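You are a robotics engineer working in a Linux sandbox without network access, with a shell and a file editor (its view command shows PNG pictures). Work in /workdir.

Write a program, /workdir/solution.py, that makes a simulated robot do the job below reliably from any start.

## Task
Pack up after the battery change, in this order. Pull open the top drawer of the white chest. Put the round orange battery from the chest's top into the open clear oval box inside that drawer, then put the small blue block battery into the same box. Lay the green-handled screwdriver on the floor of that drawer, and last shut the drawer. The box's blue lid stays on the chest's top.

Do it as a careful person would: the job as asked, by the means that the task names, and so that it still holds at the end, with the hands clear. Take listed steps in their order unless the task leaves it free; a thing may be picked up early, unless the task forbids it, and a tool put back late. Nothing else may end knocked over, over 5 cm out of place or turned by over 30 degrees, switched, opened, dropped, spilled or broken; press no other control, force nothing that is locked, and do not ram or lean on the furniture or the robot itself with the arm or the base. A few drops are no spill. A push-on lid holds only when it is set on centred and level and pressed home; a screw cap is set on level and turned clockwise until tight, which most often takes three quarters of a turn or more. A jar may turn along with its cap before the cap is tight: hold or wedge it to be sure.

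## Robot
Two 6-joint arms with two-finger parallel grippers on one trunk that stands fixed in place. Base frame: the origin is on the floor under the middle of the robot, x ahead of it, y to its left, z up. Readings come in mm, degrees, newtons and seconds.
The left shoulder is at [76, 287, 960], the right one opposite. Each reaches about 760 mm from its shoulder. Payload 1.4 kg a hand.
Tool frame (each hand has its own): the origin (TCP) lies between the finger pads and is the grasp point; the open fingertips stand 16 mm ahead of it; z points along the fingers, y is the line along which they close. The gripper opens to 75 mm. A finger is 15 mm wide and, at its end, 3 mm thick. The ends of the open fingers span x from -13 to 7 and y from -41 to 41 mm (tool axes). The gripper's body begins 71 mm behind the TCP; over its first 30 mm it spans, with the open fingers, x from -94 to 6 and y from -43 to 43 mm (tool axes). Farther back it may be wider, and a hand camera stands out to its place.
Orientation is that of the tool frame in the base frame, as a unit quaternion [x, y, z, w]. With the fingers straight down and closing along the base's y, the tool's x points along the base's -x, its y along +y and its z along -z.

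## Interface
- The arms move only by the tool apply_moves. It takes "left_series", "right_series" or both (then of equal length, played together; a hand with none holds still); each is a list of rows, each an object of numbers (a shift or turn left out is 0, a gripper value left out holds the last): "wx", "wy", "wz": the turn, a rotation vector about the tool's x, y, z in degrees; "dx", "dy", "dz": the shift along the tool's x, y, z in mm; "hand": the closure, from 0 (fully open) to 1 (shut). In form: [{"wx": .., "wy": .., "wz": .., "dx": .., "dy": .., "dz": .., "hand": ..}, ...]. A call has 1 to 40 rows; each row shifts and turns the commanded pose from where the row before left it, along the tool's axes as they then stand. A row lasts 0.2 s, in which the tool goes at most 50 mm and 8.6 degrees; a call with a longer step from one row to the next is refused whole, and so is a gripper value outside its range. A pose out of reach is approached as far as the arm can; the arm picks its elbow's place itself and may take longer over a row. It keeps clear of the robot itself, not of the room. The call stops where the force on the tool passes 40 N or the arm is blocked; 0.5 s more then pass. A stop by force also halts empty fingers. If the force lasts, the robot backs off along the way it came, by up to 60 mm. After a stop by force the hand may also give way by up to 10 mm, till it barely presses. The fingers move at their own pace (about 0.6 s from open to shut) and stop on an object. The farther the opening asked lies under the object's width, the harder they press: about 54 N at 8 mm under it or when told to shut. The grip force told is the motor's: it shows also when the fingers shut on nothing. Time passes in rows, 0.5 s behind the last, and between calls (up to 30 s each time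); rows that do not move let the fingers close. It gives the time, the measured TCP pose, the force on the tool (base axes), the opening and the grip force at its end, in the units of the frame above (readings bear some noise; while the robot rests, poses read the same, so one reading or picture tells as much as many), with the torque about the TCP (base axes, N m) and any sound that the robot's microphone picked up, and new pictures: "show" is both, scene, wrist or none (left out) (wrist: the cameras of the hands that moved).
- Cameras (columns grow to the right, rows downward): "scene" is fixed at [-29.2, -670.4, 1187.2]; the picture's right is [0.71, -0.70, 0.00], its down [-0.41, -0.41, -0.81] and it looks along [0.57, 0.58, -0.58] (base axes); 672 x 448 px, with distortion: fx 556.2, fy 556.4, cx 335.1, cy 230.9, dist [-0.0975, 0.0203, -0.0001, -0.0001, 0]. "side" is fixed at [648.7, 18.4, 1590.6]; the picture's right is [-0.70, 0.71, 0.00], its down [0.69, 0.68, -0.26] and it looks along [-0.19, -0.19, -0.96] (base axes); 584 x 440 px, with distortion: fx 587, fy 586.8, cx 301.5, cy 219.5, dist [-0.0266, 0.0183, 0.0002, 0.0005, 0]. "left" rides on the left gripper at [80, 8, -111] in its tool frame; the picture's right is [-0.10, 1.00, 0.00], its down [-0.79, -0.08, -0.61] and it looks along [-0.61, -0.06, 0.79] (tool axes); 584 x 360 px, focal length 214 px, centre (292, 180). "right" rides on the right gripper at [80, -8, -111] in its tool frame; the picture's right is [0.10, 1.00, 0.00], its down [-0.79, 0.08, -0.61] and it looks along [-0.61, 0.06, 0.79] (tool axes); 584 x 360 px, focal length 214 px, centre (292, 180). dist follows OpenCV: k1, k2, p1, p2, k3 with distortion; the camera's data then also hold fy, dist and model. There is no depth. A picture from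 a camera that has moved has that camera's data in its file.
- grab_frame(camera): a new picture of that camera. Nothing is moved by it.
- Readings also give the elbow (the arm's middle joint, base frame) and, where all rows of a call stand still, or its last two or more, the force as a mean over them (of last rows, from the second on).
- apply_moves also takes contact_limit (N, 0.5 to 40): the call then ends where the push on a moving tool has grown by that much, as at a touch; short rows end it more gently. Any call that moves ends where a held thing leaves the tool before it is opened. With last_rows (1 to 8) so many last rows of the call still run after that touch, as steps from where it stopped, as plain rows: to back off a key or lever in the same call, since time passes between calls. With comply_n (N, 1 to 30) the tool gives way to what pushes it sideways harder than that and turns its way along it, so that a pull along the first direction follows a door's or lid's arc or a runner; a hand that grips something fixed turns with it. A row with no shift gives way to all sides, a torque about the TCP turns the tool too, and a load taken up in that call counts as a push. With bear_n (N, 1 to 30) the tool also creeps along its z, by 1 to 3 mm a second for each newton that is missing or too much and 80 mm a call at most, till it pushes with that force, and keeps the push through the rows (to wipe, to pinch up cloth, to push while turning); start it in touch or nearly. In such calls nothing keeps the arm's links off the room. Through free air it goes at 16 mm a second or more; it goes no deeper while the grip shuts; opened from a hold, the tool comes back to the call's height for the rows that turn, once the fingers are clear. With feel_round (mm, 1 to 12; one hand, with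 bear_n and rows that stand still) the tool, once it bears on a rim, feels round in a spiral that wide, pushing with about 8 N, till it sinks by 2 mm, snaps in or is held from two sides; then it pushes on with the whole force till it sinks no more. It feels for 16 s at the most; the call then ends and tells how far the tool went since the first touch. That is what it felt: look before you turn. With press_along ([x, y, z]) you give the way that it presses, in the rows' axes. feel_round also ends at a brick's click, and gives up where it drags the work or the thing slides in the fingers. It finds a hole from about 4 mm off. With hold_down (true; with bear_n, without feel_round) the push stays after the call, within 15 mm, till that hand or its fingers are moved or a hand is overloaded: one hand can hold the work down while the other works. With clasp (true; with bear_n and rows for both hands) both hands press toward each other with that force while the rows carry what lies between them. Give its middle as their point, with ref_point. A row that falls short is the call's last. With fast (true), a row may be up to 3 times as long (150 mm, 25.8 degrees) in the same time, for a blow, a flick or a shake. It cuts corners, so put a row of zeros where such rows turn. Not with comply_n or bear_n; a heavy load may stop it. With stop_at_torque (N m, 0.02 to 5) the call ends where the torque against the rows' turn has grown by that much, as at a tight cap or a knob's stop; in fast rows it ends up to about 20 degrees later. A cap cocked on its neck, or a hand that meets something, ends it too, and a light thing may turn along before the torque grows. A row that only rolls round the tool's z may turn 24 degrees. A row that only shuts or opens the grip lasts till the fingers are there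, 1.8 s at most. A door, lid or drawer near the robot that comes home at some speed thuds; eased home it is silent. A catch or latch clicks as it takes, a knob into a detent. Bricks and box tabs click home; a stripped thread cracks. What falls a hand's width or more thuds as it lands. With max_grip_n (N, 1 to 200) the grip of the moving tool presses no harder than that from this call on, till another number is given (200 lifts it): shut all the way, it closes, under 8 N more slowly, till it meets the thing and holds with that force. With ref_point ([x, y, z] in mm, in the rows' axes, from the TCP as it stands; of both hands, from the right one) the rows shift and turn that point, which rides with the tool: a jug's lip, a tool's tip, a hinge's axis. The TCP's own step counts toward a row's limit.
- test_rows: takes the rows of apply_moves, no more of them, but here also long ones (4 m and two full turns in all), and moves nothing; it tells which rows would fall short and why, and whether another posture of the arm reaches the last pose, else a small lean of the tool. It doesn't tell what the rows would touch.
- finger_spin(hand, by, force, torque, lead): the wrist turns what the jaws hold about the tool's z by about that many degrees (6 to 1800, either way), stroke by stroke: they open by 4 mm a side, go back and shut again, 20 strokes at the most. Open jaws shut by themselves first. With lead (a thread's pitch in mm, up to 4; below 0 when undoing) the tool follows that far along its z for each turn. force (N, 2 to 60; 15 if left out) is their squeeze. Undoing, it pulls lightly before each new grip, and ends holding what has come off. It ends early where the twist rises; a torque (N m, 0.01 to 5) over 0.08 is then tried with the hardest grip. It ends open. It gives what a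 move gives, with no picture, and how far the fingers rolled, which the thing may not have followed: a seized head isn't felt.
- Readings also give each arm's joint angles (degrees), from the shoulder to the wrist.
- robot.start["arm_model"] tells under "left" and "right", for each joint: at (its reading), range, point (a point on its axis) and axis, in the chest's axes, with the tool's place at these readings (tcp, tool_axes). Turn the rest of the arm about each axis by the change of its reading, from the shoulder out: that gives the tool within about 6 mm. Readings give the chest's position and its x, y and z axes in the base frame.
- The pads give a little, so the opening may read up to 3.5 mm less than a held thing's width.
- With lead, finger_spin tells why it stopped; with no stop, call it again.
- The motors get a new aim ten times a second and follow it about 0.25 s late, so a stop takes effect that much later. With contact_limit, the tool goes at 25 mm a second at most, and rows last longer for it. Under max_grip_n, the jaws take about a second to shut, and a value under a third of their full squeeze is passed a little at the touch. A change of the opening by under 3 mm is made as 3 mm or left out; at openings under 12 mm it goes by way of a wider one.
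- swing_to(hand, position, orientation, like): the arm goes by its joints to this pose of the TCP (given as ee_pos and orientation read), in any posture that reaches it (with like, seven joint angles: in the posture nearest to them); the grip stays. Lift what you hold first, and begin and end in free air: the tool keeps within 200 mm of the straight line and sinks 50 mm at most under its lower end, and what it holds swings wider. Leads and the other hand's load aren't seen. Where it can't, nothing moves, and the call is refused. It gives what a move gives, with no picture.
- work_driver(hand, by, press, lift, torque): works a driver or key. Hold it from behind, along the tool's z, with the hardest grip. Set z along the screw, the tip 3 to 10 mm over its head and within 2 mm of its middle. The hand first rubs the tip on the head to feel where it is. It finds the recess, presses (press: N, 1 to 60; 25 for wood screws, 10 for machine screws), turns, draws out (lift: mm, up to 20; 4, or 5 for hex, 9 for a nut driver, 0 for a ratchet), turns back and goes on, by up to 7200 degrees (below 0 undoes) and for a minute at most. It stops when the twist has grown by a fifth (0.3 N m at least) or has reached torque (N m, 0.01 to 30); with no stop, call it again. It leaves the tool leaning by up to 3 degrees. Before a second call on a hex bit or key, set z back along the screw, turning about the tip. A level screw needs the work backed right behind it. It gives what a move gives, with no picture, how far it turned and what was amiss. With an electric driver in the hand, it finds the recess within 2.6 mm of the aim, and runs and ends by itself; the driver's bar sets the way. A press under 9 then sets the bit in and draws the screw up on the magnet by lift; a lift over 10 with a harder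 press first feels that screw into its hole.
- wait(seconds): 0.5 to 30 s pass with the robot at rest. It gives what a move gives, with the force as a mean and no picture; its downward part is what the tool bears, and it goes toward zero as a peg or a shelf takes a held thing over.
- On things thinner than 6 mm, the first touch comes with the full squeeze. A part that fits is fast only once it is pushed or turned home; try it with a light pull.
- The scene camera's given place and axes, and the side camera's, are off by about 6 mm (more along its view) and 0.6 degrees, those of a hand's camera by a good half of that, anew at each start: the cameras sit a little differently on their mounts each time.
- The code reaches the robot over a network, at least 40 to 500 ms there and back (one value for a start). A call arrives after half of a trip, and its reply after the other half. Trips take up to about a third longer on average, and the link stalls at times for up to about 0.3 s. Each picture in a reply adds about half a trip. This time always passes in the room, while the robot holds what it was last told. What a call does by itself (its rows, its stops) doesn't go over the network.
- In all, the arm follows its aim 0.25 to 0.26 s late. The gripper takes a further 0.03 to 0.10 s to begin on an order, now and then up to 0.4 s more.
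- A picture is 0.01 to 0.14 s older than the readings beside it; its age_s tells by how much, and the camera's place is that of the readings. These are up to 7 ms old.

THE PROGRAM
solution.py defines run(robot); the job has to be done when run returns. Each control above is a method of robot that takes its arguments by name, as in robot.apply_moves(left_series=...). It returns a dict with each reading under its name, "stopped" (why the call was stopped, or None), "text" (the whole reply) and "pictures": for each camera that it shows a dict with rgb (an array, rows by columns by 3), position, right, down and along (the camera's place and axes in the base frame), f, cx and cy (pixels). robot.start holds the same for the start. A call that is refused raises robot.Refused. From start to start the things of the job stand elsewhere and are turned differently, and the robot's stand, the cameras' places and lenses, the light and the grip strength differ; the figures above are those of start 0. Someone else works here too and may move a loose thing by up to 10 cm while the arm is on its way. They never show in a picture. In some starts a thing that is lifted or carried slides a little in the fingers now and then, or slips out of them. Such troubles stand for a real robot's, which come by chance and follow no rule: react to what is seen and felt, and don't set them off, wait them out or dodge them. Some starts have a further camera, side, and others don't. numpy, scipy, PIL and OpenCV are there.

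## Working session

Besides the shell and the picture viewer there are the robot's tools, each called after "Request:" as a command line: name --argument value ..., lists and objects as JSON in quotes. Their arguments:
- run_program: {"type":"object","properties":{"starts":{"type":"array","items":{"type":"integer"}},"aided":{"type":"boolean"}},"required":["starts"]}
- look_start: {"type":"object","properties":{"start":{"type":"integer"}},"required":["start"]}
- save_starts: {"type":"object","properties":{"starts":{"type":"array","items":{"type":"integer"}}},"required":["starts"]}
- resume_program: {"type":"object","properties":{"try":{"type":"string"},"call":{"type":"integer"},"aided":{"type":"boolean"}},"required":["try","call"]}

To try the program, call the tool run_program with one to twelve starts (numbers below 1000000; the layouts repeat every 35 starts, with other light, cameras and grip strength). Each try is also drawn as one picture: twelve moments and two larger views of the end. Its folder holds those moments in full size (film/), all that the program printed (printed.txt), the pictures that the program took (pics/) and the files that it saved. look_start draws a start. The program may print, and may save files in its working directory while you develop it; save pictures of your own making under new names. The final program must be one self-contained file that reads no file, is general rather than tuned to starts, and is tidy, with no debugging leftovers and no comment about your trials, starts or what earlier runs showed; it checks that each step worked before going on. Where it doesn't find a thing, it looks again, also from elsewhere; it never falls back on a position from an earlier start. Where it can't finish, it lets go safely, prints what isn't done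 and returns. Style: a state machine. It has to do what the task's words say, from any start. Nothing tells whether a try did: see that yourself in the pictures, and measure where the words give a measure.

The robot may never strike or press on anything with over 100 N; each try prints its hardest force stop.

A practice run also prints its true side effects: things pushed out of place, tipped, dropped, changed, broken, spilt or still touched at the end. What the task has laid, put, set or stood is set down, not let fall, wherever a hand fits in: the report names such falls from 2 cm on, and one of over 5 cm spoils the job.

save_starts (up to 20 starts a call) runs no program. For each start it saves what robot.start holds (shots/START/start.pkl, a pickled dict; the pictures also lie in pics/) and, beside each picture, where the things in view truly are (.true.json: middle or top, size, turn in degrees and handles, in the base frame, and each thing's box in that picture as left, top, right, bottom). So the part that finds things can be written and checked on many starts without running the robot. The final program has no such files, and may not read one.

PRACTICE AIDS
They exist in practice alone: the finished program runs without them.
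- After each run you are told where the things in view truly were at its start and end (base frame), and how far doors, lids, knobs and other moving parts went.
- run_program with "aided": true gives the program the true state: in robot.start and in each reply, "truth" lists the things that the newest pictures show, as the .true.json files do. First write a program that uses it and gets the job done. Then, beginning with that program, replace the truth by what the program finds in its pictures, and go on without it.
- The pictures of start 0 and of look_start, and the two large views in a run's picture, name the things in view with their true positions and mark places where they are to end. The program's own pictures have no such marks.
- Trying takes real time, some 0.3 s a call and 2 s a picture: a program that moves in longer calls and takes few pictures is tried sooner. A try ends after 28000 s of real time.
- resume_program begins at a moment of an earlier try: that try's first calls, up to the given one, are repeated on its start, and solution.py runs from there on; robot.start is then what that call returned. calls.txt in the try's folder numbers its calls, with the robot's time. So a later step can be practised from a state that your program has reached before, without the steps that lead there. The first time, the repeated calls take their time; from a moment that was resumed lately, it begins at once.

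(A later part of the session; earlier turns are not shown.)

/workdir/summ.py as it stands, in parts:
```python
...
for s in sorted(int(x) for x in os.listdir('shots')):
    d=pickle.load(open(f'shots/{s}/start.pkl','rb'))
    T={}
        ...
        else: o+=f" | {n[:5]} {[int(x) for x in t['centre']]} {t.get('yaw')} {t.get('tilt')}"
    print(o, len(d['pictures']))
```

```bash
cd /workdir; mkdir -p v; cat > mont.py <<'E'
import pickle,sys,numpy as np,cv2
def load(s): return pickle.load(open(f'shots/{s}/start.pkl','rb'))
def gain(im):
    im=im.astype(np.float32); g=200/np.percentile(im,97); return np.clip(im*g,0,255).astype(np.uint8)
if __name__=='__main__':
    cam=sys.argv[1]; ss=[int(x) for x in sys.argv[2].split(',')]; nc=int(sys.argv[3])
    ims=[]
    for s in ss:
        im=load(s)['pictures'][cam]['rgb'][:,:,::-1].copy()
        im=cv2.resize(im,(480,int(480*im.shape[0]/im.shape[1])),interpolation=cv2.INTER_AREA)
        cv2.putText(im,str(s),(5,20),0,0.7,(0,255,255),2); ims.append(im)
    h=max(i.shape[0] for i in ims); ims=[np.pad(i,((0,h-i.shape[0]),(0,0),(0,0))) for i in ims]
    while len(ims)%nc: ims.append(np.zeros_like(ims[0]))
    cv2.imwrite('v/m.png',np.vstack([np.hstack(ims[i:i+nc]) for i in range(0,len(ims),nc)]))
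E
python3 mont.py scene 1,2,4,8,9,11,16,17,23,24,30,34 4; cp v/m.png v/m1.png;python3 mont.py side 1,2,4,8,9,11,16,17,23,24,30,34 4; cp v/m.png v/m2.png
python3 -c "
import pickle
for s in range(40):
    d=pickle.load(open(f'shots/{s}/start.pkl','rb'))
    p=d['pictures']
    print(s,d['left_ee_pos'],d['right_ee_pos'],p['scene']['position'],p['scene']['along'].round(2),p['scene']['f'],p['scene']['rgb'].shape[:2],'|',p['side']['position'],p['side']['f'],p['right']['f'],p['right']['rgb'].shape[:2])
"
```

```text
0 [328.5, 49.1, 844.0] [359.8, -287.5, 864.9] [ -29.2 -670.4 1187.2] [ 0.57  0.58 -0.58] 556.2 (448, 672) | [ 648.7   18.4 1590.6] 587.0 213.5 (360, 584)
1 [326.7, 74.0, 884.2] [350.5, -230.5, 884.4] [ 458.2   64.6 1601.2] [-0.02 -0.15 -0.99] 556.2 (448, 672) | [-100.  -104.3 2259.3] 587.0 213.5 (360, 584)
2 [392.7, 192.6, 891.5] [368.8, -145.1, 831.1] [ 593.2 -191.9 1572.6] [-0.11  0.19 -0.98] 467.1 (448, 672) | [ 750.8 -108.2 2329.4] 587.0 213.5 (360, 584)
3 [322.4, 81.4, 894.7] [340.5, -200.9, 839.4] [  16.  -978.2 1982. ] [ 0.34  0.53 -0.78] 556.2 (448, 672) | [ 394.8 -146.  1591.8] 529.8 213.5 (360, 584)
4 [274.0, -2.8, 860.7] [336.5, -351.9, 852.3] [-505.2 -598.3 1589.2] [ 0.63  0.24 -0.74] 556.2 (448, 672) | [ 149.3 -611.4 1914.4] 587.0 213.5 (360, 584)
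5 [359.9, 164.4, 810.2] [369.7, -133.5, 903.9] [-157.  -775.4 1447.6] [ 0.49  0.59 -0.64] 556.2 (448, 672) | [ 406.6  -14.6 1601.8] 578.4 213.5 (360, 584)
6 [407.6, 153.4, 850.8] [326.3, -223.6, 883.6] [ -24.4 -620.3 1175.3] [ 0.64  0.58 -0.5 ] 556.2 (448, 672) | [ 407.6  -81.7 1592.7] 406.2 213.5 (360, 584)
7 [360.9, 157.3, 829.8] [345.9, -190.4, 885.1] [ 135.7 -630.5 1284.3] [ 0.35  0.67 -0.66] 556.2 (448, 672) | [ 368.1   36.6 1585.8] 446.4 213.5 (360, 584)
8 [420.3, 232.1, 855.6] [395.0, -193.7, 830.9] [ -84.4  882.7 1363.8] [ 0.47 -0.69 -0.55] 556.2 (448, 672) | [ 616.1   -5.8 1591.4] 587.0 213.5 (360, 584)
9 [333.3, 34.7, 841.7] [338.4, -304.8, 864.9] [ 561.1  499.3 1268.1] [-0.17 -0.69 -0.71] 548.8 (448, 672) | [ 623.4 -345.3 1523.2] 574.5 213.5 (360, 584)
10 [332.6, 42.5, 808.6] [396.7, -376.9, 874.9] [ 523.5  729.4 1544.4] [-0.14 -0.68 -0.72] 556.2 (448, 672) | [ 478.8 -106.7 1563.8] 587.0 213.5 (360, 584)
11 [327.8, 67.9, 905.4] [337.5, -205.6, 898.6] [ 170.9 -668.  1319.8] [ 0.23  0.66 -0.72] 556.2 (448, 672) | [ 250.8   -4.6 1598.6] 587.0 213.5 (360, 584)
12 [382.6, 102.2, 815.6] [373.4, -205.3, 812.9] [ 731.6 -182.4 1559.1] [-0.26  0.17 -0.95] 445.2 (448, 672) | [ 112.   -72.5 1892.2] 587.0 213.5 (360, 584)
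13 [375.9, 124.1, 865.9] [375.7, -253.4, 890.8] [  26.5  640.5 1152.7] [ 0.46 -0.73 -0.51] 556.2 (448, 672) | [ 332.6   86.8 1594. ] 587.0 213.5 (360, 584)
14 [377.4, 116.9, 869.3] [364.4, -152.0, 891.0] [  14.   592.  1195.3] [ 0.49 -0.67 -0.56] 558.3 (448, 672) | [ 154.5    7.3 1536.8] 587.0 213.5 (360, 584)
15 [379.9, 111.7, 803.6] [320.7, -229.6, 857.7] [ 208.4 -677.1 1312.8] [ 0.28  0.65 -0.7 ] 556.2 (448, 672) | [ 417.1   46.8 1604.2] 587.0 213.5 (360, 584)
16 [271.7, -14.1, 862.5] [299.4, -463.2, 870.4] [-248.3 -679.2 1333.4] [ 0.59  0.31 -0.75] 532.9 (448, 672) | [ 337.5    2.6 2311.2] 587.0 213.5 (360, 584)
17 [363.2, 157.6, 858.2] [372.3, -134.2, 835.6] [ 107.7 -660.7 1226.7] [ 0.31  0.74 -0.59] 556.2 (448, 672) | [ 376.2  -70.9 1953.3] 587.0 213.5 (360, 584)
18 [384.2, 94.3, 812.4] [360.6, -255.7, 828.9] [ 292.8 -668.6 1358.7] [ 0.11  0.62 -0.78] 556.2 (448, 672) | [  89.3   42.4 1888.2] 587.0 213.5 (360, 584)
19 [382.2, 104.3, 846.9] [343.3, -197.6, 836.3] [  65.2 -727.9 1116.1] [ 0.58  0.7  -0.42] 556.2 (448, 672) | [ 277.4    5.3 1567.2] 444.9 213.5 (360, 584)
20 [379.0, 113.8, 865.5] [344.1, -196.9, 873.8] [ 265.1 -686.7 1302.5] [ 0.18  0.71 -0.68] 556.2 (448, 672) | [ 264.6   63.2 1559.3] 435.0 213.5 (360, 584)
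21 [333.1, 14.7, 816.6] [297.7, -364.1, 882.3] [  60.3 -133.3 1511.6] [ 0.35  0.01 -0.94] 556.2 (448, 672) | [ 452.6 -306.5 2317.1] 587.0 213.5 (360, 584)
22 [371.6, 136.2, 854.8] [350.7, -183.1, 891.0] [  35.3 -665.4 1210.3] [ 0.51  0.65 -0.57] 556.2 (448, 672) | [ 162.9   67.1 1552.4] 587.0 213.5 (360, 584)
23 [239.6, 343.6, 871.9] [268.9, 37.3, 839.4] [  67.2  769.6 1254.6] [ 0.39 -0.57 -0.73] 484.8 (448, 672) | [ 398.4  267.8 1529.6] 587.0 213.5 (360, 584)
24 [332.4, 37.2, 899.4] [413.9, -366.5, 855.4] [  17.5 -694.  1259.5] [ 0.53  0.6  -0.6 ] 556.2 (448, 672) | [ 233.1 -175.8 1584.8] 587.0 213.5 (360, 584)
25 [370.1, 138.7, 894.9] [361.6, -158.3, 890.8] [ 366.9 -527.  1408.4] [ 0.07  0.56 -0.82] 556.2 (448, 672) | [ 773.5    7.3 1568. ] 587.0 213.5 (360, 584)
26 [377.9, 113.9, 845.7] [364.8, -150.5, 872.8] [  -8.8 -672.3 1162.2] [ 0.52  0.68 -0.51] 556.2 (448, 672) | [ 273.3   74.4 1582.5] 587.0 213.5 (360, 584)
27 [273.2, -12.2, 887.4] [186.2, -626.8, 825.9] [-195.3 -629.7 1378.3] [ 0.53  0.37 -0.76] 556.2 (448, 672) | [ 261.8 -134.6 1577. ] 416.9 213.5 (360, 584)
28 [331.5, 33.1, 878.8] [339.9, -335.4, 898.8] [ 141.1  542.3 1137.9] [ 0.27 -0.79 -0.55] 529.5 (448, 672) | [ 576.2 -361.  1523.6] 587.0 213.5 (360, 584)
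29 [379.7, 106.3, 880.2] [370.2, -266.8, 896.6] [ 451.4 -157.3 1605.8] [-0.06  0.1  -0.99] 422.4 (448, 672) | [ 201.8   95.7 2325.2] 587.0 213.5 (360, 584)
30 [334.8, -9.1, 825.5] [297.6, -307.9, 819.2] [ 550.4  309.7 1363. ] [-0.26 -0.56 -0.78] 556.2 (448, 672) | [ 564.3 -354.8 1572.9] 587.0 213.5 (360, 584)
31 [330.8, 54.8, 822.0] [322.7, -227.2, 836.6] [-283.8 -843.8 1354.1] [ 0.69  0.49 -0.54] 556.2 (448, 672) | [ 152.8  -41.9 1913.2] 587.0 213.5 (360, 584)
32 [334.7, -2.7, 807.3] [278.5, -316.6, 869.4] [-120.7 -485.  1348.7] [ 0.57  0.3  -0.77] 556.2 (448, 672) | [ 591.1 -124.  1562.9] 587.0 213.5 (360, 584)
33 [269.1, -42.5, 854.2] [186.1, -628.0, 841.9] [-138.4 -640.2 1398.5] [ 0.47  0.34 -0.82] 556.2 (448, 672) | [ 192.2 -108.4 1529.5] 587.0 213.5 (360, 584)
34 [273.1, -8.4, 857.8] [186.2, -625.6, 899.0] [-738.9 -456.9 1383.9] [ 0.84  0.05 -0.55] 556.2 (448, 672) | [ 500.6 -332.2 1614.3] 587.0 213.5 (360, 584)
35 [328.5, 48.2, 841.2] [385.9, -304.2, 877.1] [-268.8 -600.5 1572.7] [ 0.58  0.35 -0.73] 556.2 (448, 672) | [ 633.2    2.8 1596.5] 587.0 213.5 (360, 584)
36 [386.6, 85.2, 826.4] [383.1, -209.6, 906.5] [  18.1 -704.7 1144.4] [ 0.48  0.71 -0.52] 556.2 (448, 672) | [ 436.3   33.2 1609.5] 587.0 213.5 (360, 584)
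37 [343.4, 197.8, 831.2] [431.8, -214.1, 833.3] [  33.5 -552.6 1204.6] [ 0.61  0.56 -0.56] 556.2 (448, 672) | [ 766.7 -165.1 1550. ] 535.2 213.5 (360, 584)
38 [327.2, 58.9, 830.3] [349.8, -183.9, 878.1] [ -50.9 -570.1 1182.7] [ 0.7   0.45 -0.55] 556.2 (448, 672) | [ 490.9   38.3 1604. ] 587.0 213.5 (360, 584)
39 [268.5, -43.2, 894.2] [265.0, -393.2, 846.7] [ 440.6 -568.5 1938. ] [-0.15  0.19 -0.97] 556.2 (448, 672) | [ 501.6  -57.4 1542.4] 587.0 213.5 (360, 584)
```

View /workdir/v/m1.png

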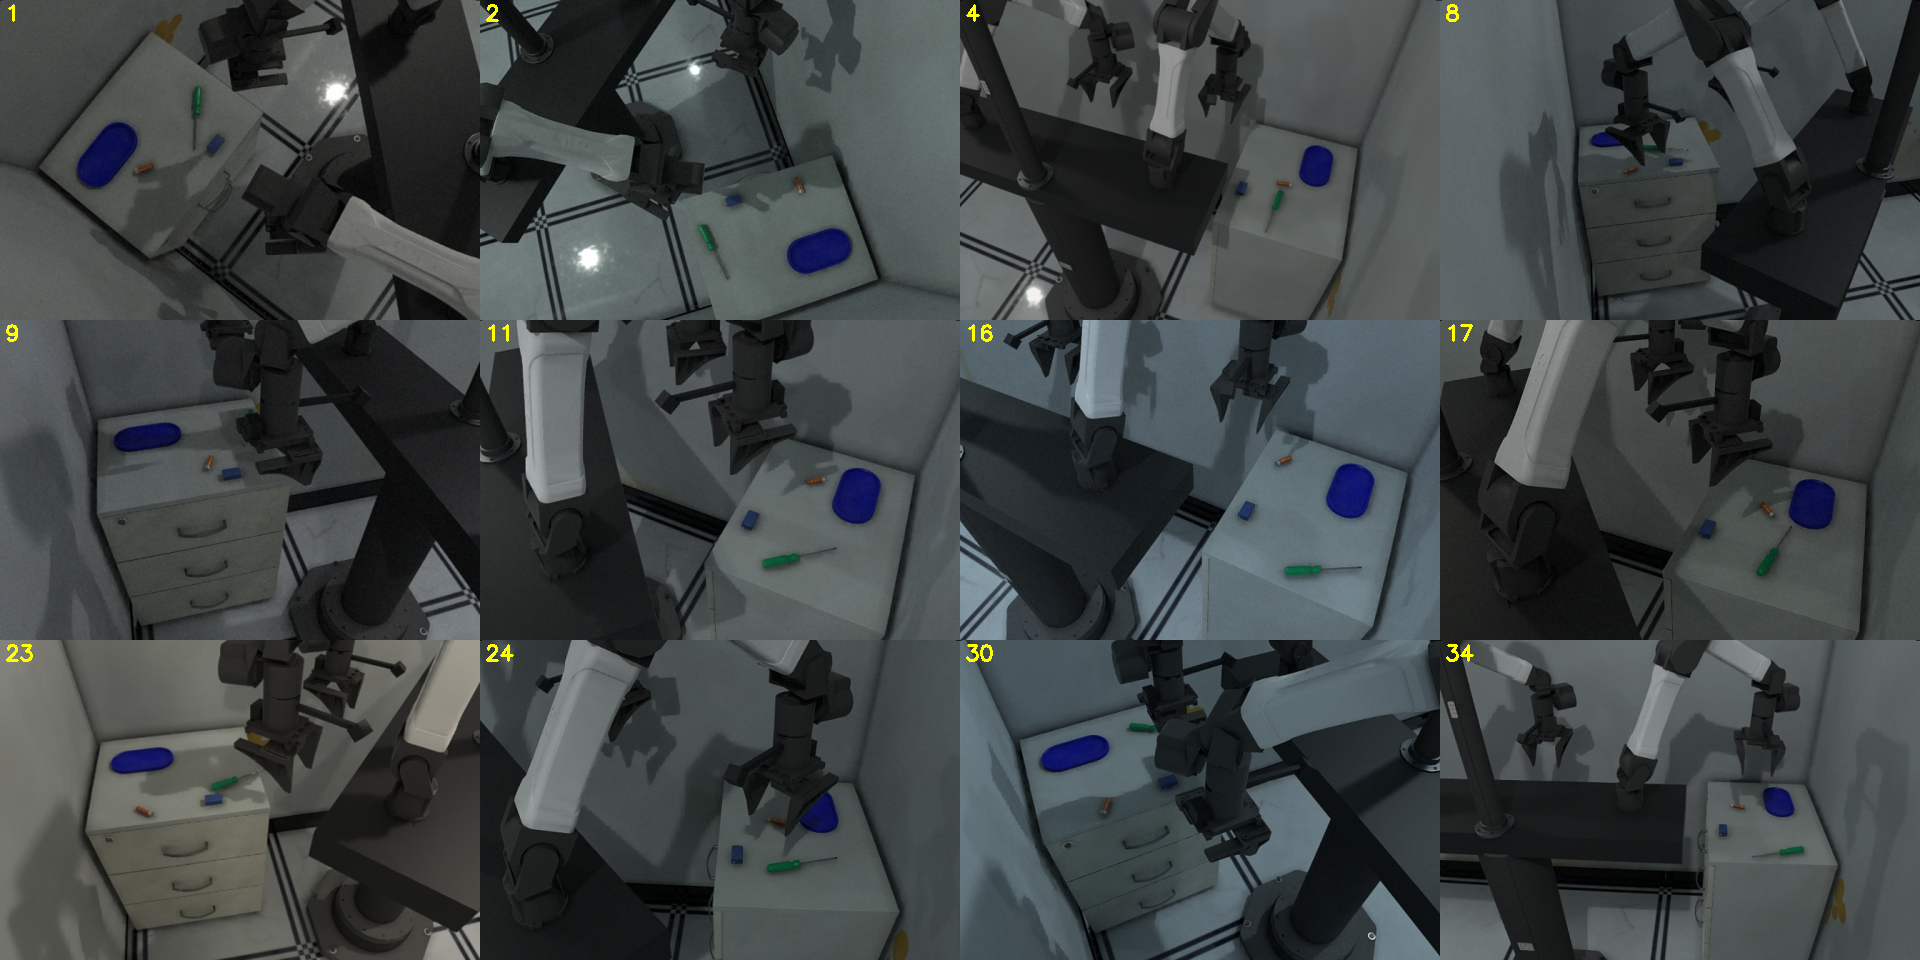

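View /workdir/v/m2.png

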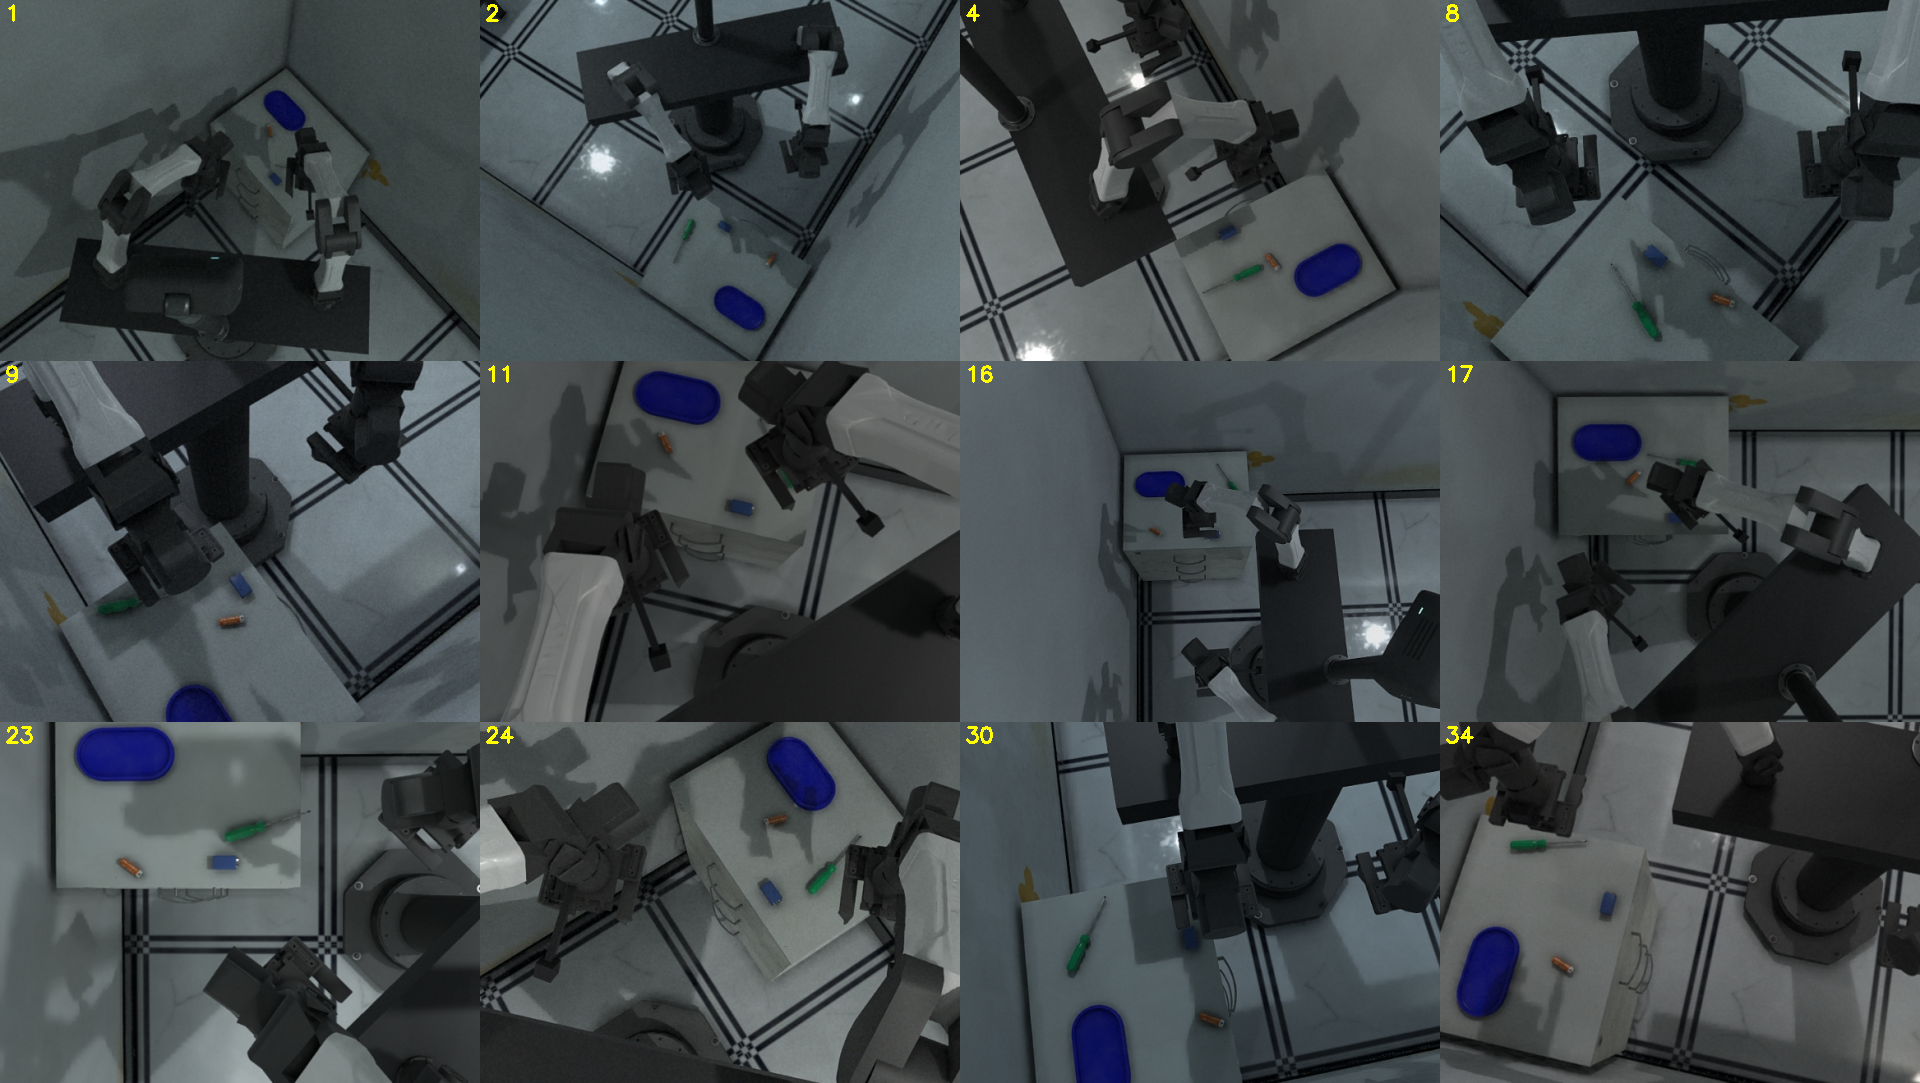

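```bash
cd /workdir; python3 -c "
import pickle
for s in range(40):
    d=pickle.load(open(f'shots/{s}/start.pkl','rb'))
    print(s,d['chest position'],d['chest axes'][0],d['left_joint angles'],d['right_joint angles'], d['arm_model']['right']['point'][0])
"
```

```text
0 [0.1, 0.1, 959.9] [1.0, 0.0, 0.0] [39.0, 34.5, 0.0, 91.1, 55.2, 90.4, 38.7] [1.9, 20.3, 0.0, 107.4, 51.9, 89.6, 1.9] [60.0, -300.0, -40.9]
1 [0.1, 0.1, 960.0] [1.0, 0.0, 0.0] [36.2, 27.1, 0.0, 92.8, 59.8, 90.5, 36.0] [11.6, 18.6, 0.0, 105.0, 56.4, 89.6, 11.5] [60.0, -300.0, -40.9]
2 [0.0, 0.1, 960.0] [1.0, 0.0, 0.0] [16.0, 28.3, 0.0, 89.3, 62.0, 90.3, 16.1] [23.6, 31.3, 0.0, 99.2, 48.8, 89.7, 23.6] [60.0, -300.0, -40.9]
3 [0.0, 0.0, 959.9] [1.0, 0.0, 0.0] [35.7, 25.7, 0.0, 92.6, 62.3, 90.3, 35.4] [16.8, 21.9, 0.0, 111.6, 46.1, 89.7, 16.9] [60.0, -300.0, -40.9]
4 [0.2, 0.0, 959.9] [1.0, 0.0, 0.0] [49.8, 31.7, 0.0, 91.3, 56.8, 90.5, 49.6] [-9.3, 17.9, 0.0, 113.9, 48.1, 89.7, -9.8] [60.0, -300.0, -40.9]
5 [0.1, 0.1, 960.0] [1.0, 0.0, 0.0] [21.7, 31.2, 0.0, 105.1, 43.7, 90.4, 21.7] [25.1, 28.1, 0.0, 86.8, 65.3, 89.6, 24.9] [60.0, -300.0, -40.9]
6 [0.1, 0.1, 960.1] [1.0, 0.0, 0.0] [20.6, 36.9, 0.0, 85.4, 57.6, 90.2, 20.5] [14.0, 14.1, 0.0, 111.0, 54.8, 90.3, 14.0] [60.0, -300.0, -40.9]
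7 [0.0, -0.0, 960.1] [1.0, 0.0, 0.0] [22.7, 30.3, 0.0, 101.4, 48.9, 90.5, 22.6] [18.2, 19.4, 0.0, 103.6, 56.5, 89.6, 18.1] [60.0, -300.0, -40.9]
8 [0.1, 0.1, 959.9] [1.0, 0.0, 0.0] [9.6, 34.2, 0.0, 88.5, 56.7, 90.3, 9.7] [15.6, 33.4, 0.0, 96.1, 50.3, 89.7, 15.5] [60.0, -300.0, -40.9]
9 [-0.0, 0.0, 960.1] [1.0, 0.0, 0.0] [40.0, 36.2, 0.0, 88.6, 54.7, 90.3, 39.7] [-0.9, 16.7, 0.0, 112.4, 51.3, 89.7, -1.4] [60.0, -300.0, -40.9]
10 [0.1, 0.0, 960.1] [1.0, -0.0004, 0.0] [39.3, 38.2, 0.0, 93.5, 47.9, 90.4, 39.1] [-11.5, 28.9, 0.0, 92.4, 58.7, 89.6, -12.0] [60.0, -300.0, -40.9]
11 [-0.0, -0.0, 959.8] [1.0, 0.0, 0.0] [36.8, 26.9, 0.0, 88.1, 64.5, 90.3, 36.6] [16.2, 16.0, 0.0, 105.0, 58.7, 89.7, 16.4] [60.0, -300.0, -40.9]
12 [0.1, -0.1, 959.9] [1.0, 0.0, 0.0] [28.5, 39.2, 0.0, 90.0, 50.4, 90.4, 28.3] [15.0, 30.3, 0.0, 105.7, 43.2, 90.2, 14.8] [60.0, -300.0, -40.9]
13 [0.0, -0.2, 960.0] [1.0, 0.0, 0.0] [26.2, 31.5, 0.0, 90.4, 57.5, 90.2, 26.0] [7.2, 22.4, 0.0, 98.2, 59.3, 89.7, 7.2] [60.0, -300.0, -40.9]
14 [0.1, 0.1, 960.1] [1.0, 0.0, 0.0] [27.0, 32.9, 0.0, 87.5, 59.6, 90.4, 27.0] [22.8, 25.6, 0.0, 93.5, 60.6, 89.5, 22.9] [60.0, -300.0, -40.9]
15 [0.0, -0.1, 960.1] [1.0, 0.0, 0.0] [27.5, 39.1, 0.0, 93.3, 47.1, 90.3, 27.3] [12.9, 15.1, 0.0, 116.3, 48.5, 89.6, 12.9] [60.0, -300.0, -40.9]
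16 [-0.1, 0.0, 959.9] [1.0, 0.0, 0.0] [50.7, 33.0, 0.0, 89.0, 57.6, 89.5, 50.5] [-30.2, 16.6, 0.0, 111.1, 52.1, 89.6, -29.9] [60.0, -300.0, -40.9]
17 [-0.0, -0.0, 959.9] [1.0, 0.0, 0.0] [22.4, 27.1, 0.0, 99.1, 53.4, 90.3, 22.4] [24.8, 32.5, 0.0, 96.2, 50.7, 89.6, 24.9] [60.0, -300.0, -40.9]
18 [0.1, -0.2, 959.9] [1.0, 0.0, 0.0] [29.4, 40.6, 0.0, 88.4, 50.6, 90.4, 29.2] [7.2, 24.8, 0.0, 110.1, 44.9, 89.7, 7.2] [60.0, -300.0, -40.9]
19 [0.3, -0.0, 959.9] [1.0, 0.0, 0.0] [28.3, 36.1, 0.0, 87.4, 55.9, 90.4, 28.1] [17.2, 22.6, 0.0, 111.3, 45.3, 89.5, 17.2] [60.0, -300.0, -40.9]
20 [0.0, 0.0, 960.1] [1.0, 0.0, 0.0] [27.3, 33.3, 0.0, 87.7, 58.5, 90.3, 27.1] [17.3, 19.2, 0.0, 106.7, 53.3, 89.6, 17.3] [60.0, -300.0, -40.9]
21 [0.0, 0.1, 960.1] [1.0, 0.0, 0.0] [41.8, 41.2, 0.0, 86.4, 51.9, 89.5, 41.6] [-13.0, 7.9, 0.0, 118.9, 53.1, 89.6, -13.5] [60.0, -300.0, -40.9]
22 [-0.1, 0.0, 960.0] [1.0, 0.0, 0.0] [24.9, 30.6, 0.0, 94.5, 54.4, 90.4, 24.8] [19.1, 20.3, 0.0, 101.0, 58.1, 89.5, 19.2] [60.0, -300.0, -40.9]
23 [-0.0, 0.1, 960.0] [1.0, 0.0002, 0.0] [-10.6, -4.4, 0.0, 134.2, 49.8, 90.3, -11.1] [52.9, 38.4, 0.0, 85.6, 55.7, 89.5, 52.8] [60.0, -300.0, -40.9]
24 [0.1, -0.1, 959.9] [1.0, 0.0, 0.0] [39.9, 32.3, 0.0, 81.3, 66.0, 90.3, 39.6] [-9.6, 33.3, 0.0, 90.1, 56.4, 89.7, -10.1] [60.0, -300.0, -40.9]
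25 [0.1, -0.1, 960.0] [1.0, 0.0, 0.0] [24.6, 27.7, 0.0, 89.4, 62.7, 90.3, 24.6] [22.1, 24.6, 0.0, 95.1, 60.0, 89.6, 22.2] [60.0, -300.0, -40.9]
26 [0.0, -0.2, 960.1] [1.0, 0.0, 0.0] [27.4, 34.9, 0.0, 89.8, 55.2, 90.3, 27.2] [23.0, 27.0, 0.0, 95.7, 57.0, 89.6, 23.0] [60.0, -300.0, -40.9]
27 [0.1, -0.1, 960.0] [1.0, 0.0, 0.0] [50.6, 31.5, 0.0, 85.4, 62.8, 90.3, 50.5] [-62.2, 28.9, 0.0, 104.6, 46.1, 90.6, -62.0] [60.0, -300.0, -40.9]
28 [-0.1, 0.1, 960.1] [1.0, 0.0, 0.0] [40.1, 33.7, 0.0, 83.9, 61.9, 89.6, 39.9] [-6.4, 14.0, 0.0, 107.5, 58.2, 89.6, -6.9] [60.0, -300.0, -40.9]
29 [-0.1, -0.0, 960.1] [1.0, 0.0, 0.0] [28.2, 33.7, 0.0, 83.6, 62.6, 90.3, 27.9] [5.2, 20.4, 0.0, 99.5, 59.7, 89.6, 5.2] [60.0, -300.0, -40.9]
30 [-0.2, 0.1, 959.8] [1.0, 0.0, 0.0] [44.3, 44.2, 0.0, 78.8, 56.5, 90.3, 44.0] [-1.6, 13.7, 0.0, 128.4, 37.5, 89.8, -2.2] [60.0, -300.0, -40.9]
31 [-0.0, -0.2, 960.0] [1.0, 0.0, 0.0] [38.0, 35.0, 0.0, 95.5, 48.9, 90.3, 37.8] [13.1, 17.8, 0.0, 118.2, 43.8, 89.5, 13.1] [60.0, -300.0, -40.9]
32 [0.0, -0.0, 960.2] [1.0, 0.0, 0.0] [43.6, 44.8, 0.0, 82.1, 52.6, 90.3, 43.4] [-3.7, 3.6, 0.0, 126.9, 49.2, 89.9, -3.6] [60.0, -300.0, -40.9]
33 [0.1, 0.1, 960.0] [1.0, 0.0, 0.0] [53.7, 38.5, 0.0, 81.8, 59.7, 90.3, 53.4] [-62.4, 27.6, 0.0, 102.5, 49.6, 90.5, -62.1] [60.0, -300.0, -40.9]
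34 [-0.1, 0.0, 960.0] [1.0, 0.0, 0.0] [50.2, 32.6, 0.0, 90.7, 56.3, 89.9, 50.0] [-62.2, 22.7, 0.0, 95.8, 61.0, 90.5, -62.0] [60.0, -300.0, -40.9]
35 [-0.1, -0.1, 960.1] [1.0, 0.0, 0.0] [39.1, 34.8, 0.0, 91.1, 54.7, 90.4, 38.8] [-0.8, 24.6, 0.0, 98.1, 56.9, 89.6, -1.4] [60.0, -300.0, -40.9]
36 [0.0, -0.1, 959.9] [1.0, 0.0, 0.0] [30.3, 40.7, 0.0, 84.7, 54.2, 90.5, 30.1] [13.7, 25.1, 0.0, 90.7, 64.3, 89.6, 13.7] [60.0, -300.0, -40.9]
37 [-0.0, -0.0, 959.8] [1.0, 0.0, 0.0] [17.4, 23.5, 0.0, 111.4, 44.7, 90.3, 17.5] [11.5, 39.2, 0.0, 85.6, 54.7, 89.6, 11.5] [60.0, -300.0, -40.9]
38 [0.0, 0.2, 960.0] [1.0, 0.0, 0.0] [37.9, 34.1, 0.0, 95.1, 51.4, 90.3, 37.6] [19.0, 21.1, 0.0, 103.0, 55.5, 89.6, 19.0] [60.0, -300.0, -40.9]
39 [-0.1, -0.0, 959.8] [1.0, 0.0, 0.0] [53.5, 36.1, 0.0, 76.5, 67.0, 89.6, 53.3] [-20.7, 6.9, 0.0, 129.2, 43.7, 89.8, -20.4] [60.0, -300.0, -40.9]
```

```bash
cd /workdir; cat > kin.py <<'E'
import numpy as np
from scipy.spatial.transform import Rotation as Rot
from scipy.optimize import least_squares
def rot(axis,deg):
    a=np.radians(deg); x,y,z=axis; K=np.array([[0,-z,y],[z,0,-x],[-y,x,0.]])
    return np.eye(3)+np.sin(a)*K+(1-np.cos(a))*K@K
class Arm:
    J=[0,1,3,4,5,6]
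    def __init__(s,start,side):
        m=start['arm_model'][side]; C=np.array(start['chest axes']).T; o=np.array(start['chest position'])
        s.at=np.array(m['at'])[s.J]; s.rng=np.array(m['range'])[s.J]
        s.pt=np.array(m['point'])[s.J]@C.T+o; s.ax=np.array(m['axis'])[s.J]@C.T
        s.ax/=np.linalg.norm(s.ax,axis=1)[:,None]
        s.tcp=C@np.array(m['tcp'])+o; s.R0=Rot.from_matrix(C@np.array(m['tool_axes']).T).as_matrix()
    def fk(s,q,full=False):
        R=np.eye(3); t=np.zeros(3); P=[];A=[]
        for i in range(6):
            P.append(R@s.pt[i]+t); A.append(R@s.ax[i])
            r=rot(s.ax[i],q[i]-s.at[i]); t=t+R@(s.pt[i]-r@s.pt[i]); R=R@r
        if full: return R@s.tcp+t,R@s.R0,np.array(P),np.array(A)
        return R@s.tcp+t,R@s.R0
E
python3 -c "
from kin import *; from mont import load
np.set_printoptions(precision=2,suppress=True)
for side in ('left','right'):
  for s0 in (0,23):
    A=Arm(load(s0),side)
    p,R,P,X=A.fk([0,0,0,0,90,0],True); print(side,p,R.round(3).tolist(),P.round(1).tolist(),X.round(3).tolist())
  for s in (1,23,34):
    d=load(s); q=np.array(d[side+'_joint angles'])[A.J]; p,R=A.fk(q); print(p-d[side+'_ee_pos'],np.degrees(Rot.from_matrix(R.T@Rot.from_quat(d[side+'_orientation']).as_matrix()).as_rotvec()))
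"
python3 - <<'E'
import sys; sys.path.insert(0,'/workdir')
from mont import *
import os; os.chdir('/workdir')
a=gain(load(8)['pictures']['scene']['rgb'][:,:,::-1])[150:430,170:420]
b=gain(load(9)['pictures']['scene']['rgb'][:,:,::-1])[100:440,110:450]
a=cv2.resize(a,(int(250*900/280),900),interpolation=cv2.INTER_CUBIC); b=cv2.resize(b,(900,900),interpolation=cv2.INTER_CUBIC)
cv2.imwrite('v/m.png',np.hstack([a,b]))
E
```

```text
left [  64.2   300.09 1709.07] [[1.0, -0.0, 0.0], [0.0, 1.0, -0.0], [-0.0, 0.0, 1.0]] [[60.1, 300.1, 919.0], [80.1, 300.1, 959.9], [80.1, 300.1, 1223.9], [20.2, 300.1, 1468.8], [-19.3, 300.1, 1542.8], [20.1, 300.1, 1578.1]] [[0.0, 0.0, -1.0], [-0.0, 1.0, 0.0], [-0.0, 1.0, 0.0], [-0.0, 1.0, 0.0], [-1.0, -0.0, 0.0], [-0.0, -0.0, -1.0]]
left [  63.94  300.09 1709.28] [[1.0, -0.0, -0.0], [0.0, 1.0, -0.0], [0.0, 0.0, 1.0]] [[59.9, 300.1, 919.1], [80.0, 300.1, 960.0], [79.9, 300.1, 1224.0], [19.9, 300.1, 1469.0], [-19.6, 300.1, 1543.0], [19.9, 300.1, 1578.3]] [[0.0, 0.0, -1.0], [-0.0, 1.0, 0.0], [-0.0, 1.0, 0.0], [-0.0, 1.0, 0.0], [-1.0, -0.0, -0.0], [0.0, 0.0, -1.0]]
[-0.18  0.76  0.02] [-0.   -0.04  0.04]
[ 0.33 -0.3   0.03] [ 0.02  0.11 -0.15]
[-0.3  -0.07 -0.16] [-0.03 -0.05  0.04]
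right [  64.03 -299.88 1709.21] [[1.0, -0.0, 0.0], [0.0, 1.0, 0.0], [-0.0, -0.0, 1.0]] [[60.1, -299.9, 919.0], [80.1, -299.9, 959.9], [80.1, -299.9, 1223.9], [20.0, -299.9, 1468.9], [-19.5, -299.9, 1543.0], [20.1, -299.9, 1578.2]] [[0.0, 0.0, 1.0], [-0.0, 1.0, 0.0], [-0.0, 1.0, -0.0], [-0.0, 1.0, -0.0], [1.0, 0.0, -0.0], [0.0, 0.0, 1.0]]
right [  64.04 -299.94 1709.26] [[1.0, -0.0, 0.0], [0.0, 1.0, 0.0], [-0.0, -0.0, 1.0]] [[60.1, -299.9, 919.1], [80.1, -299.8, 960.0], [80.1, -299.9, 1224.0], [20.1, -299.9, 1469.0], [-19.4, -299.9, 1542.9], [20.0, -299.9, 1578.3]] [[0.0, 0.0, 1.0], [-0.0, 1.0, 0.0], [-0.0, 1.0, -0.0], [-0.0, 1.0, 0.0], [1.0, 0.0, 0.0], [0.0, -0.0, 1.0]]
[-0.19  0.36 -0.03] [ 0.05 -0.08  0.11]
[0.43 0.14 0.11] [ 0.08  0.13 -0.11]
[ 0.22 -0.26  0.25] [-0.1   0.14  0.04]
```

View /workdir/v/m.png

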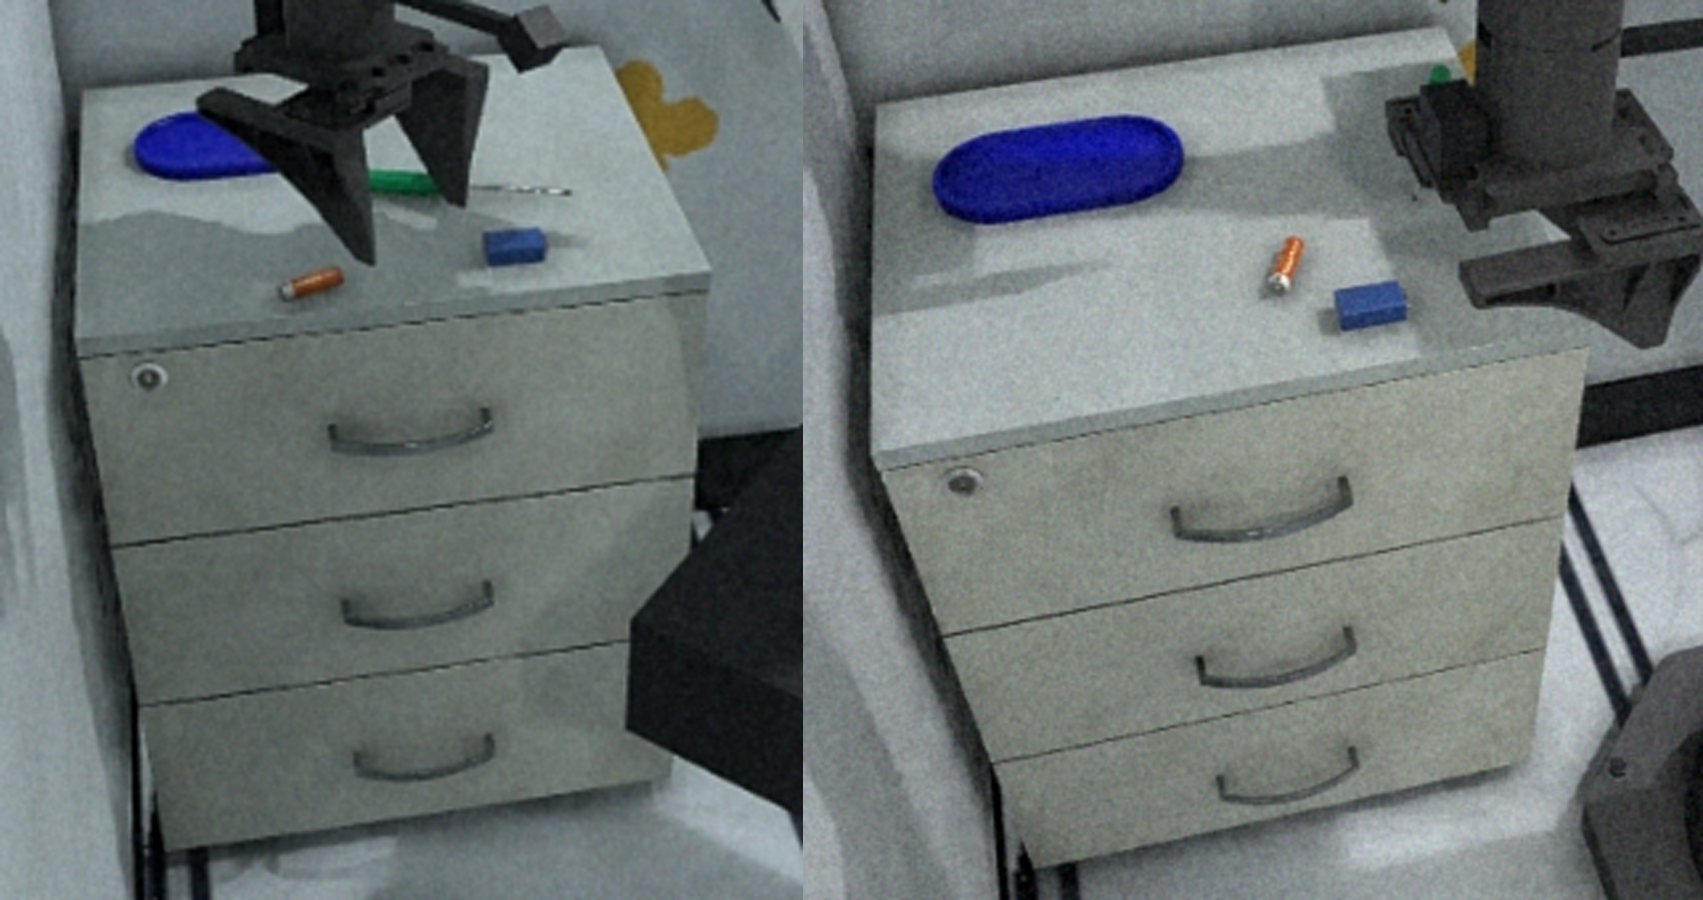

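```bash
cd /workdir; cat > kin.py <<'E'
import numpy as np, pickle
from scipy.spatial.transform import Rotation as Rot
def Rx(d):
    c,s=np.cos(np.radians(d)),np.sin(np.radians(d)); return np.array([[1,0,0],[0,c,-s],[0,s,c]])
def Ry(d):
    c,s=np.cos(np.radians(d)),np.sin(np.radians(d)); return np.array([[c,0,s],[0,1,0],[-s,0,c]])
def Rz(d):
    c,s=np.cos(np.radians(d)),np.sin(np.radians(d)); return np.array([[c,-s,0],[s,c,0],[0,0,1]])
LO=np.array([-148,-88,2,-88,2,-118.]); HI=np.array([173,118,175,88,178,118.])
TOOL=np.array([44,0,166.3]); L1=264.; L2=np.hypot(60,245); BEND=np.degrees(np.arctan2(60,245))
def sg(side): return 1 if side=='right' else -1
def fk(side,q,full=False):
    s=sg(side); b=np.array([60,-300.*s,960]); R=Rz(s*q[0])
    p1=b+R@[20,0,0]; R=R@Ry(q[1]); p2=p1+R@[0,0,L1]; R=R@Ry(q[2]); p3=p2+R@[-60,0,245]
    R=R@Ry(q[3]); p4=p3+R@[0,0,74]; R=R@Rx(s*(q[4]-90))@Rz(s*q[5]); p=p4+R@TOOL
    return (p,R,np.array([p1,p2,p3,p4])) if full else (p,R)
def ik(side,p,R):
    s=sg(side); w=np.asarray(p)-R@TOOL-[60,-300.*s,960]
    a=np.degrees(np.arctan2(w[1],w[0])); M=Rz(-a)@R
    phi=np.degrees(np.arctan2(M[0,2],M[2,2]))%360; al=-np.degrees(np.arcsin(np.clip(M[1,2],-1,1))); ro=np.degrees(np.arctan2(M[1,0],M[1,1]))
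    r=np.hypot(w[0],w[1])-20-74*np.sin(np.radians(phi)); h=w[2]-74*np.cos(np.radians(phi)); d=np.hypot(r,h)
    c=(d*d-L1*L1-L2*L2)/(2*L1*L2)
    if abs(c)>1: return None
    e=np.arccos(c); q2=np.degrees(np.arctan2(r,h)-np.arctan2(L2*np.sin(e),L1+L2*c)); q3=np.degrees(e)+BEND
    q=np.array([s*a,q2,q3,phi-q2-q3,90+s*al,s*ro])
    return q if np.all(q>=LO) and np.all(q<=HI) else None
def frame(z,y):
    z=np.array(z,float); z/=np.linalg.norm(z); y=np.array(y,float); y-=z*(y@z); y/=np.linalg.norm(y); return np.column_stack([np.cross(y,z),y,z])
def pose(r,side): return np.array(r[side+'_ee_pos']),Rot.from_quat(r[side+'_orientation']).as_matrix()
def rows_to(p0,R0,p1,R1,step=40,ang=8):
    w=Rot.from_matrix(R0.T@R1).as_rotvec(); n=int(max(1,np.ceil(np.linalg.norm(p1-p0)/step),np.ceil(np.degrees(np.linalg.norm(w))/ang)))
    out=[];R=R0
    for i in range(n):
        d=R.T@(p1-p0)/n; ww=np.degrees(w)/n
        out.append(dict(dx=float(d[0]),dy=float(d[1]),dz=float(d[2]),wx=float(ww[0]),wy=float(ww[1]),wz=float(ww[2]))); R=R@Rot.from_rotvec(w/n).as_matrix()
    return out
E
python3 -c "
from kin import *; from mont import load
np.set_printoptions(precision=2,suppress=True)
for side in ('left','right'):
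  for s in (1,23,34):
    d=load(s); q=np.array(d[side+'_joint angles'])[[0,1,3,4,5,6]]; p,R=pose(d,side); print(ik(side,p,R)-q, fk(side,q)[0]-p)
q=np.array([10,40,60,30,50,70.]);print(ik('left',*fk('left',q)))
"
cat kin.py > solution.py; cat >> solution.py <<'E'
np.set_printoptions(precision=1,suppress=True)
def run(robot):
    S='right'; r=robot.start; print(r.get('truth'))
    p,R=pose(r,S)
    def rep(tag,r,p,R):
        m,M=pose(r,S); print(tag,'t',r['t'],'err',m-p,np.degrees(Rot.from_matrix(M@R.T).as_rotvec()),'F',r[S+'_wrist_force'],r['stopped'])
    r=robot.apply_moves(right_series=[{}]); rep('null',r,p,R); print(r['text']); print(list(r))
    for k in range(3):
        r=robot.apply_moves(right_series=[{}]); rep('null',r,p,R)
    for d in ([100,0,0],[0,0,-80],[0,0,-2],[0,0,-2],[0,0,-2],[0,0,2],[0,0,2],[0,0,2],[0,0,5],[0,2,0],[0,2,0],[0,2,0],[0,5,0],[0,-5,0],[0,-5,0],[0,0,50],[0,0,0],[0,0,0]):
        p1=p+d; r=robot.apply_moves(right_series=rows_to(p,R,p1,R)); p=p1; rep(str(d),r,p,R)
    r=robot.wait(seconds=2); rep('wait',r,p,R)
    p=np.array([500,-150,760.]); R=frame([0.1,-0.3,-1],[0,1,0]); q=ik(S,p,R); print(q)
    r=robot.swing_to(hand=S,position=p.tolist(),orientation=Rot.from_matrix(R).as_quat().tolist()); rep('swing',r,p,R); print(r['text'])
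    for k in range(3):
        r=robot.apply_moves(right_series=[{}]); rep('null',r,p,R)
    print(robot.test_rows(right_series=[dict(dz=600)])['text'])
    r=robot.apply_moves(right_series=[dict(hand=0.5)],show='wrist'); print(r['text']); print(r.get('truth'))
    r=robot.apply_moves(right_series=[dict(hand=1)],show='wrist'); print(r[S+'_grip_width'],r['t'])
    r=robot.grab_frame(camera='scene'); print(r['text'],list(r))
E
```

```text
[ 0.08  0.08 -0.12  0.02  0.02  0.05] [-0.11  0.64 -0.  ]
[-0.15  0.05 -0.01  0.07 -0.01  0.  ] [ 0.41 -0.41  0.04]
[-0.02 -0.02 -0.02  0.03  0.06 -0.05] [-0.24 -0.2  -0.19]
[-0.03 -0.03  0.02 -0.06  0.06  0.07] [-0.23  0.22 -0.03]
[ 0.04  0.1  -0.13  0.16 -0.05 -0.09] [0.44 0.   0.11]
[ 0.04  0.08 -0.03  0.11  0.07  0.07] [ 0.11 -0.37  0.25]
[10. 40. 60. 30. 50. 70.]
```

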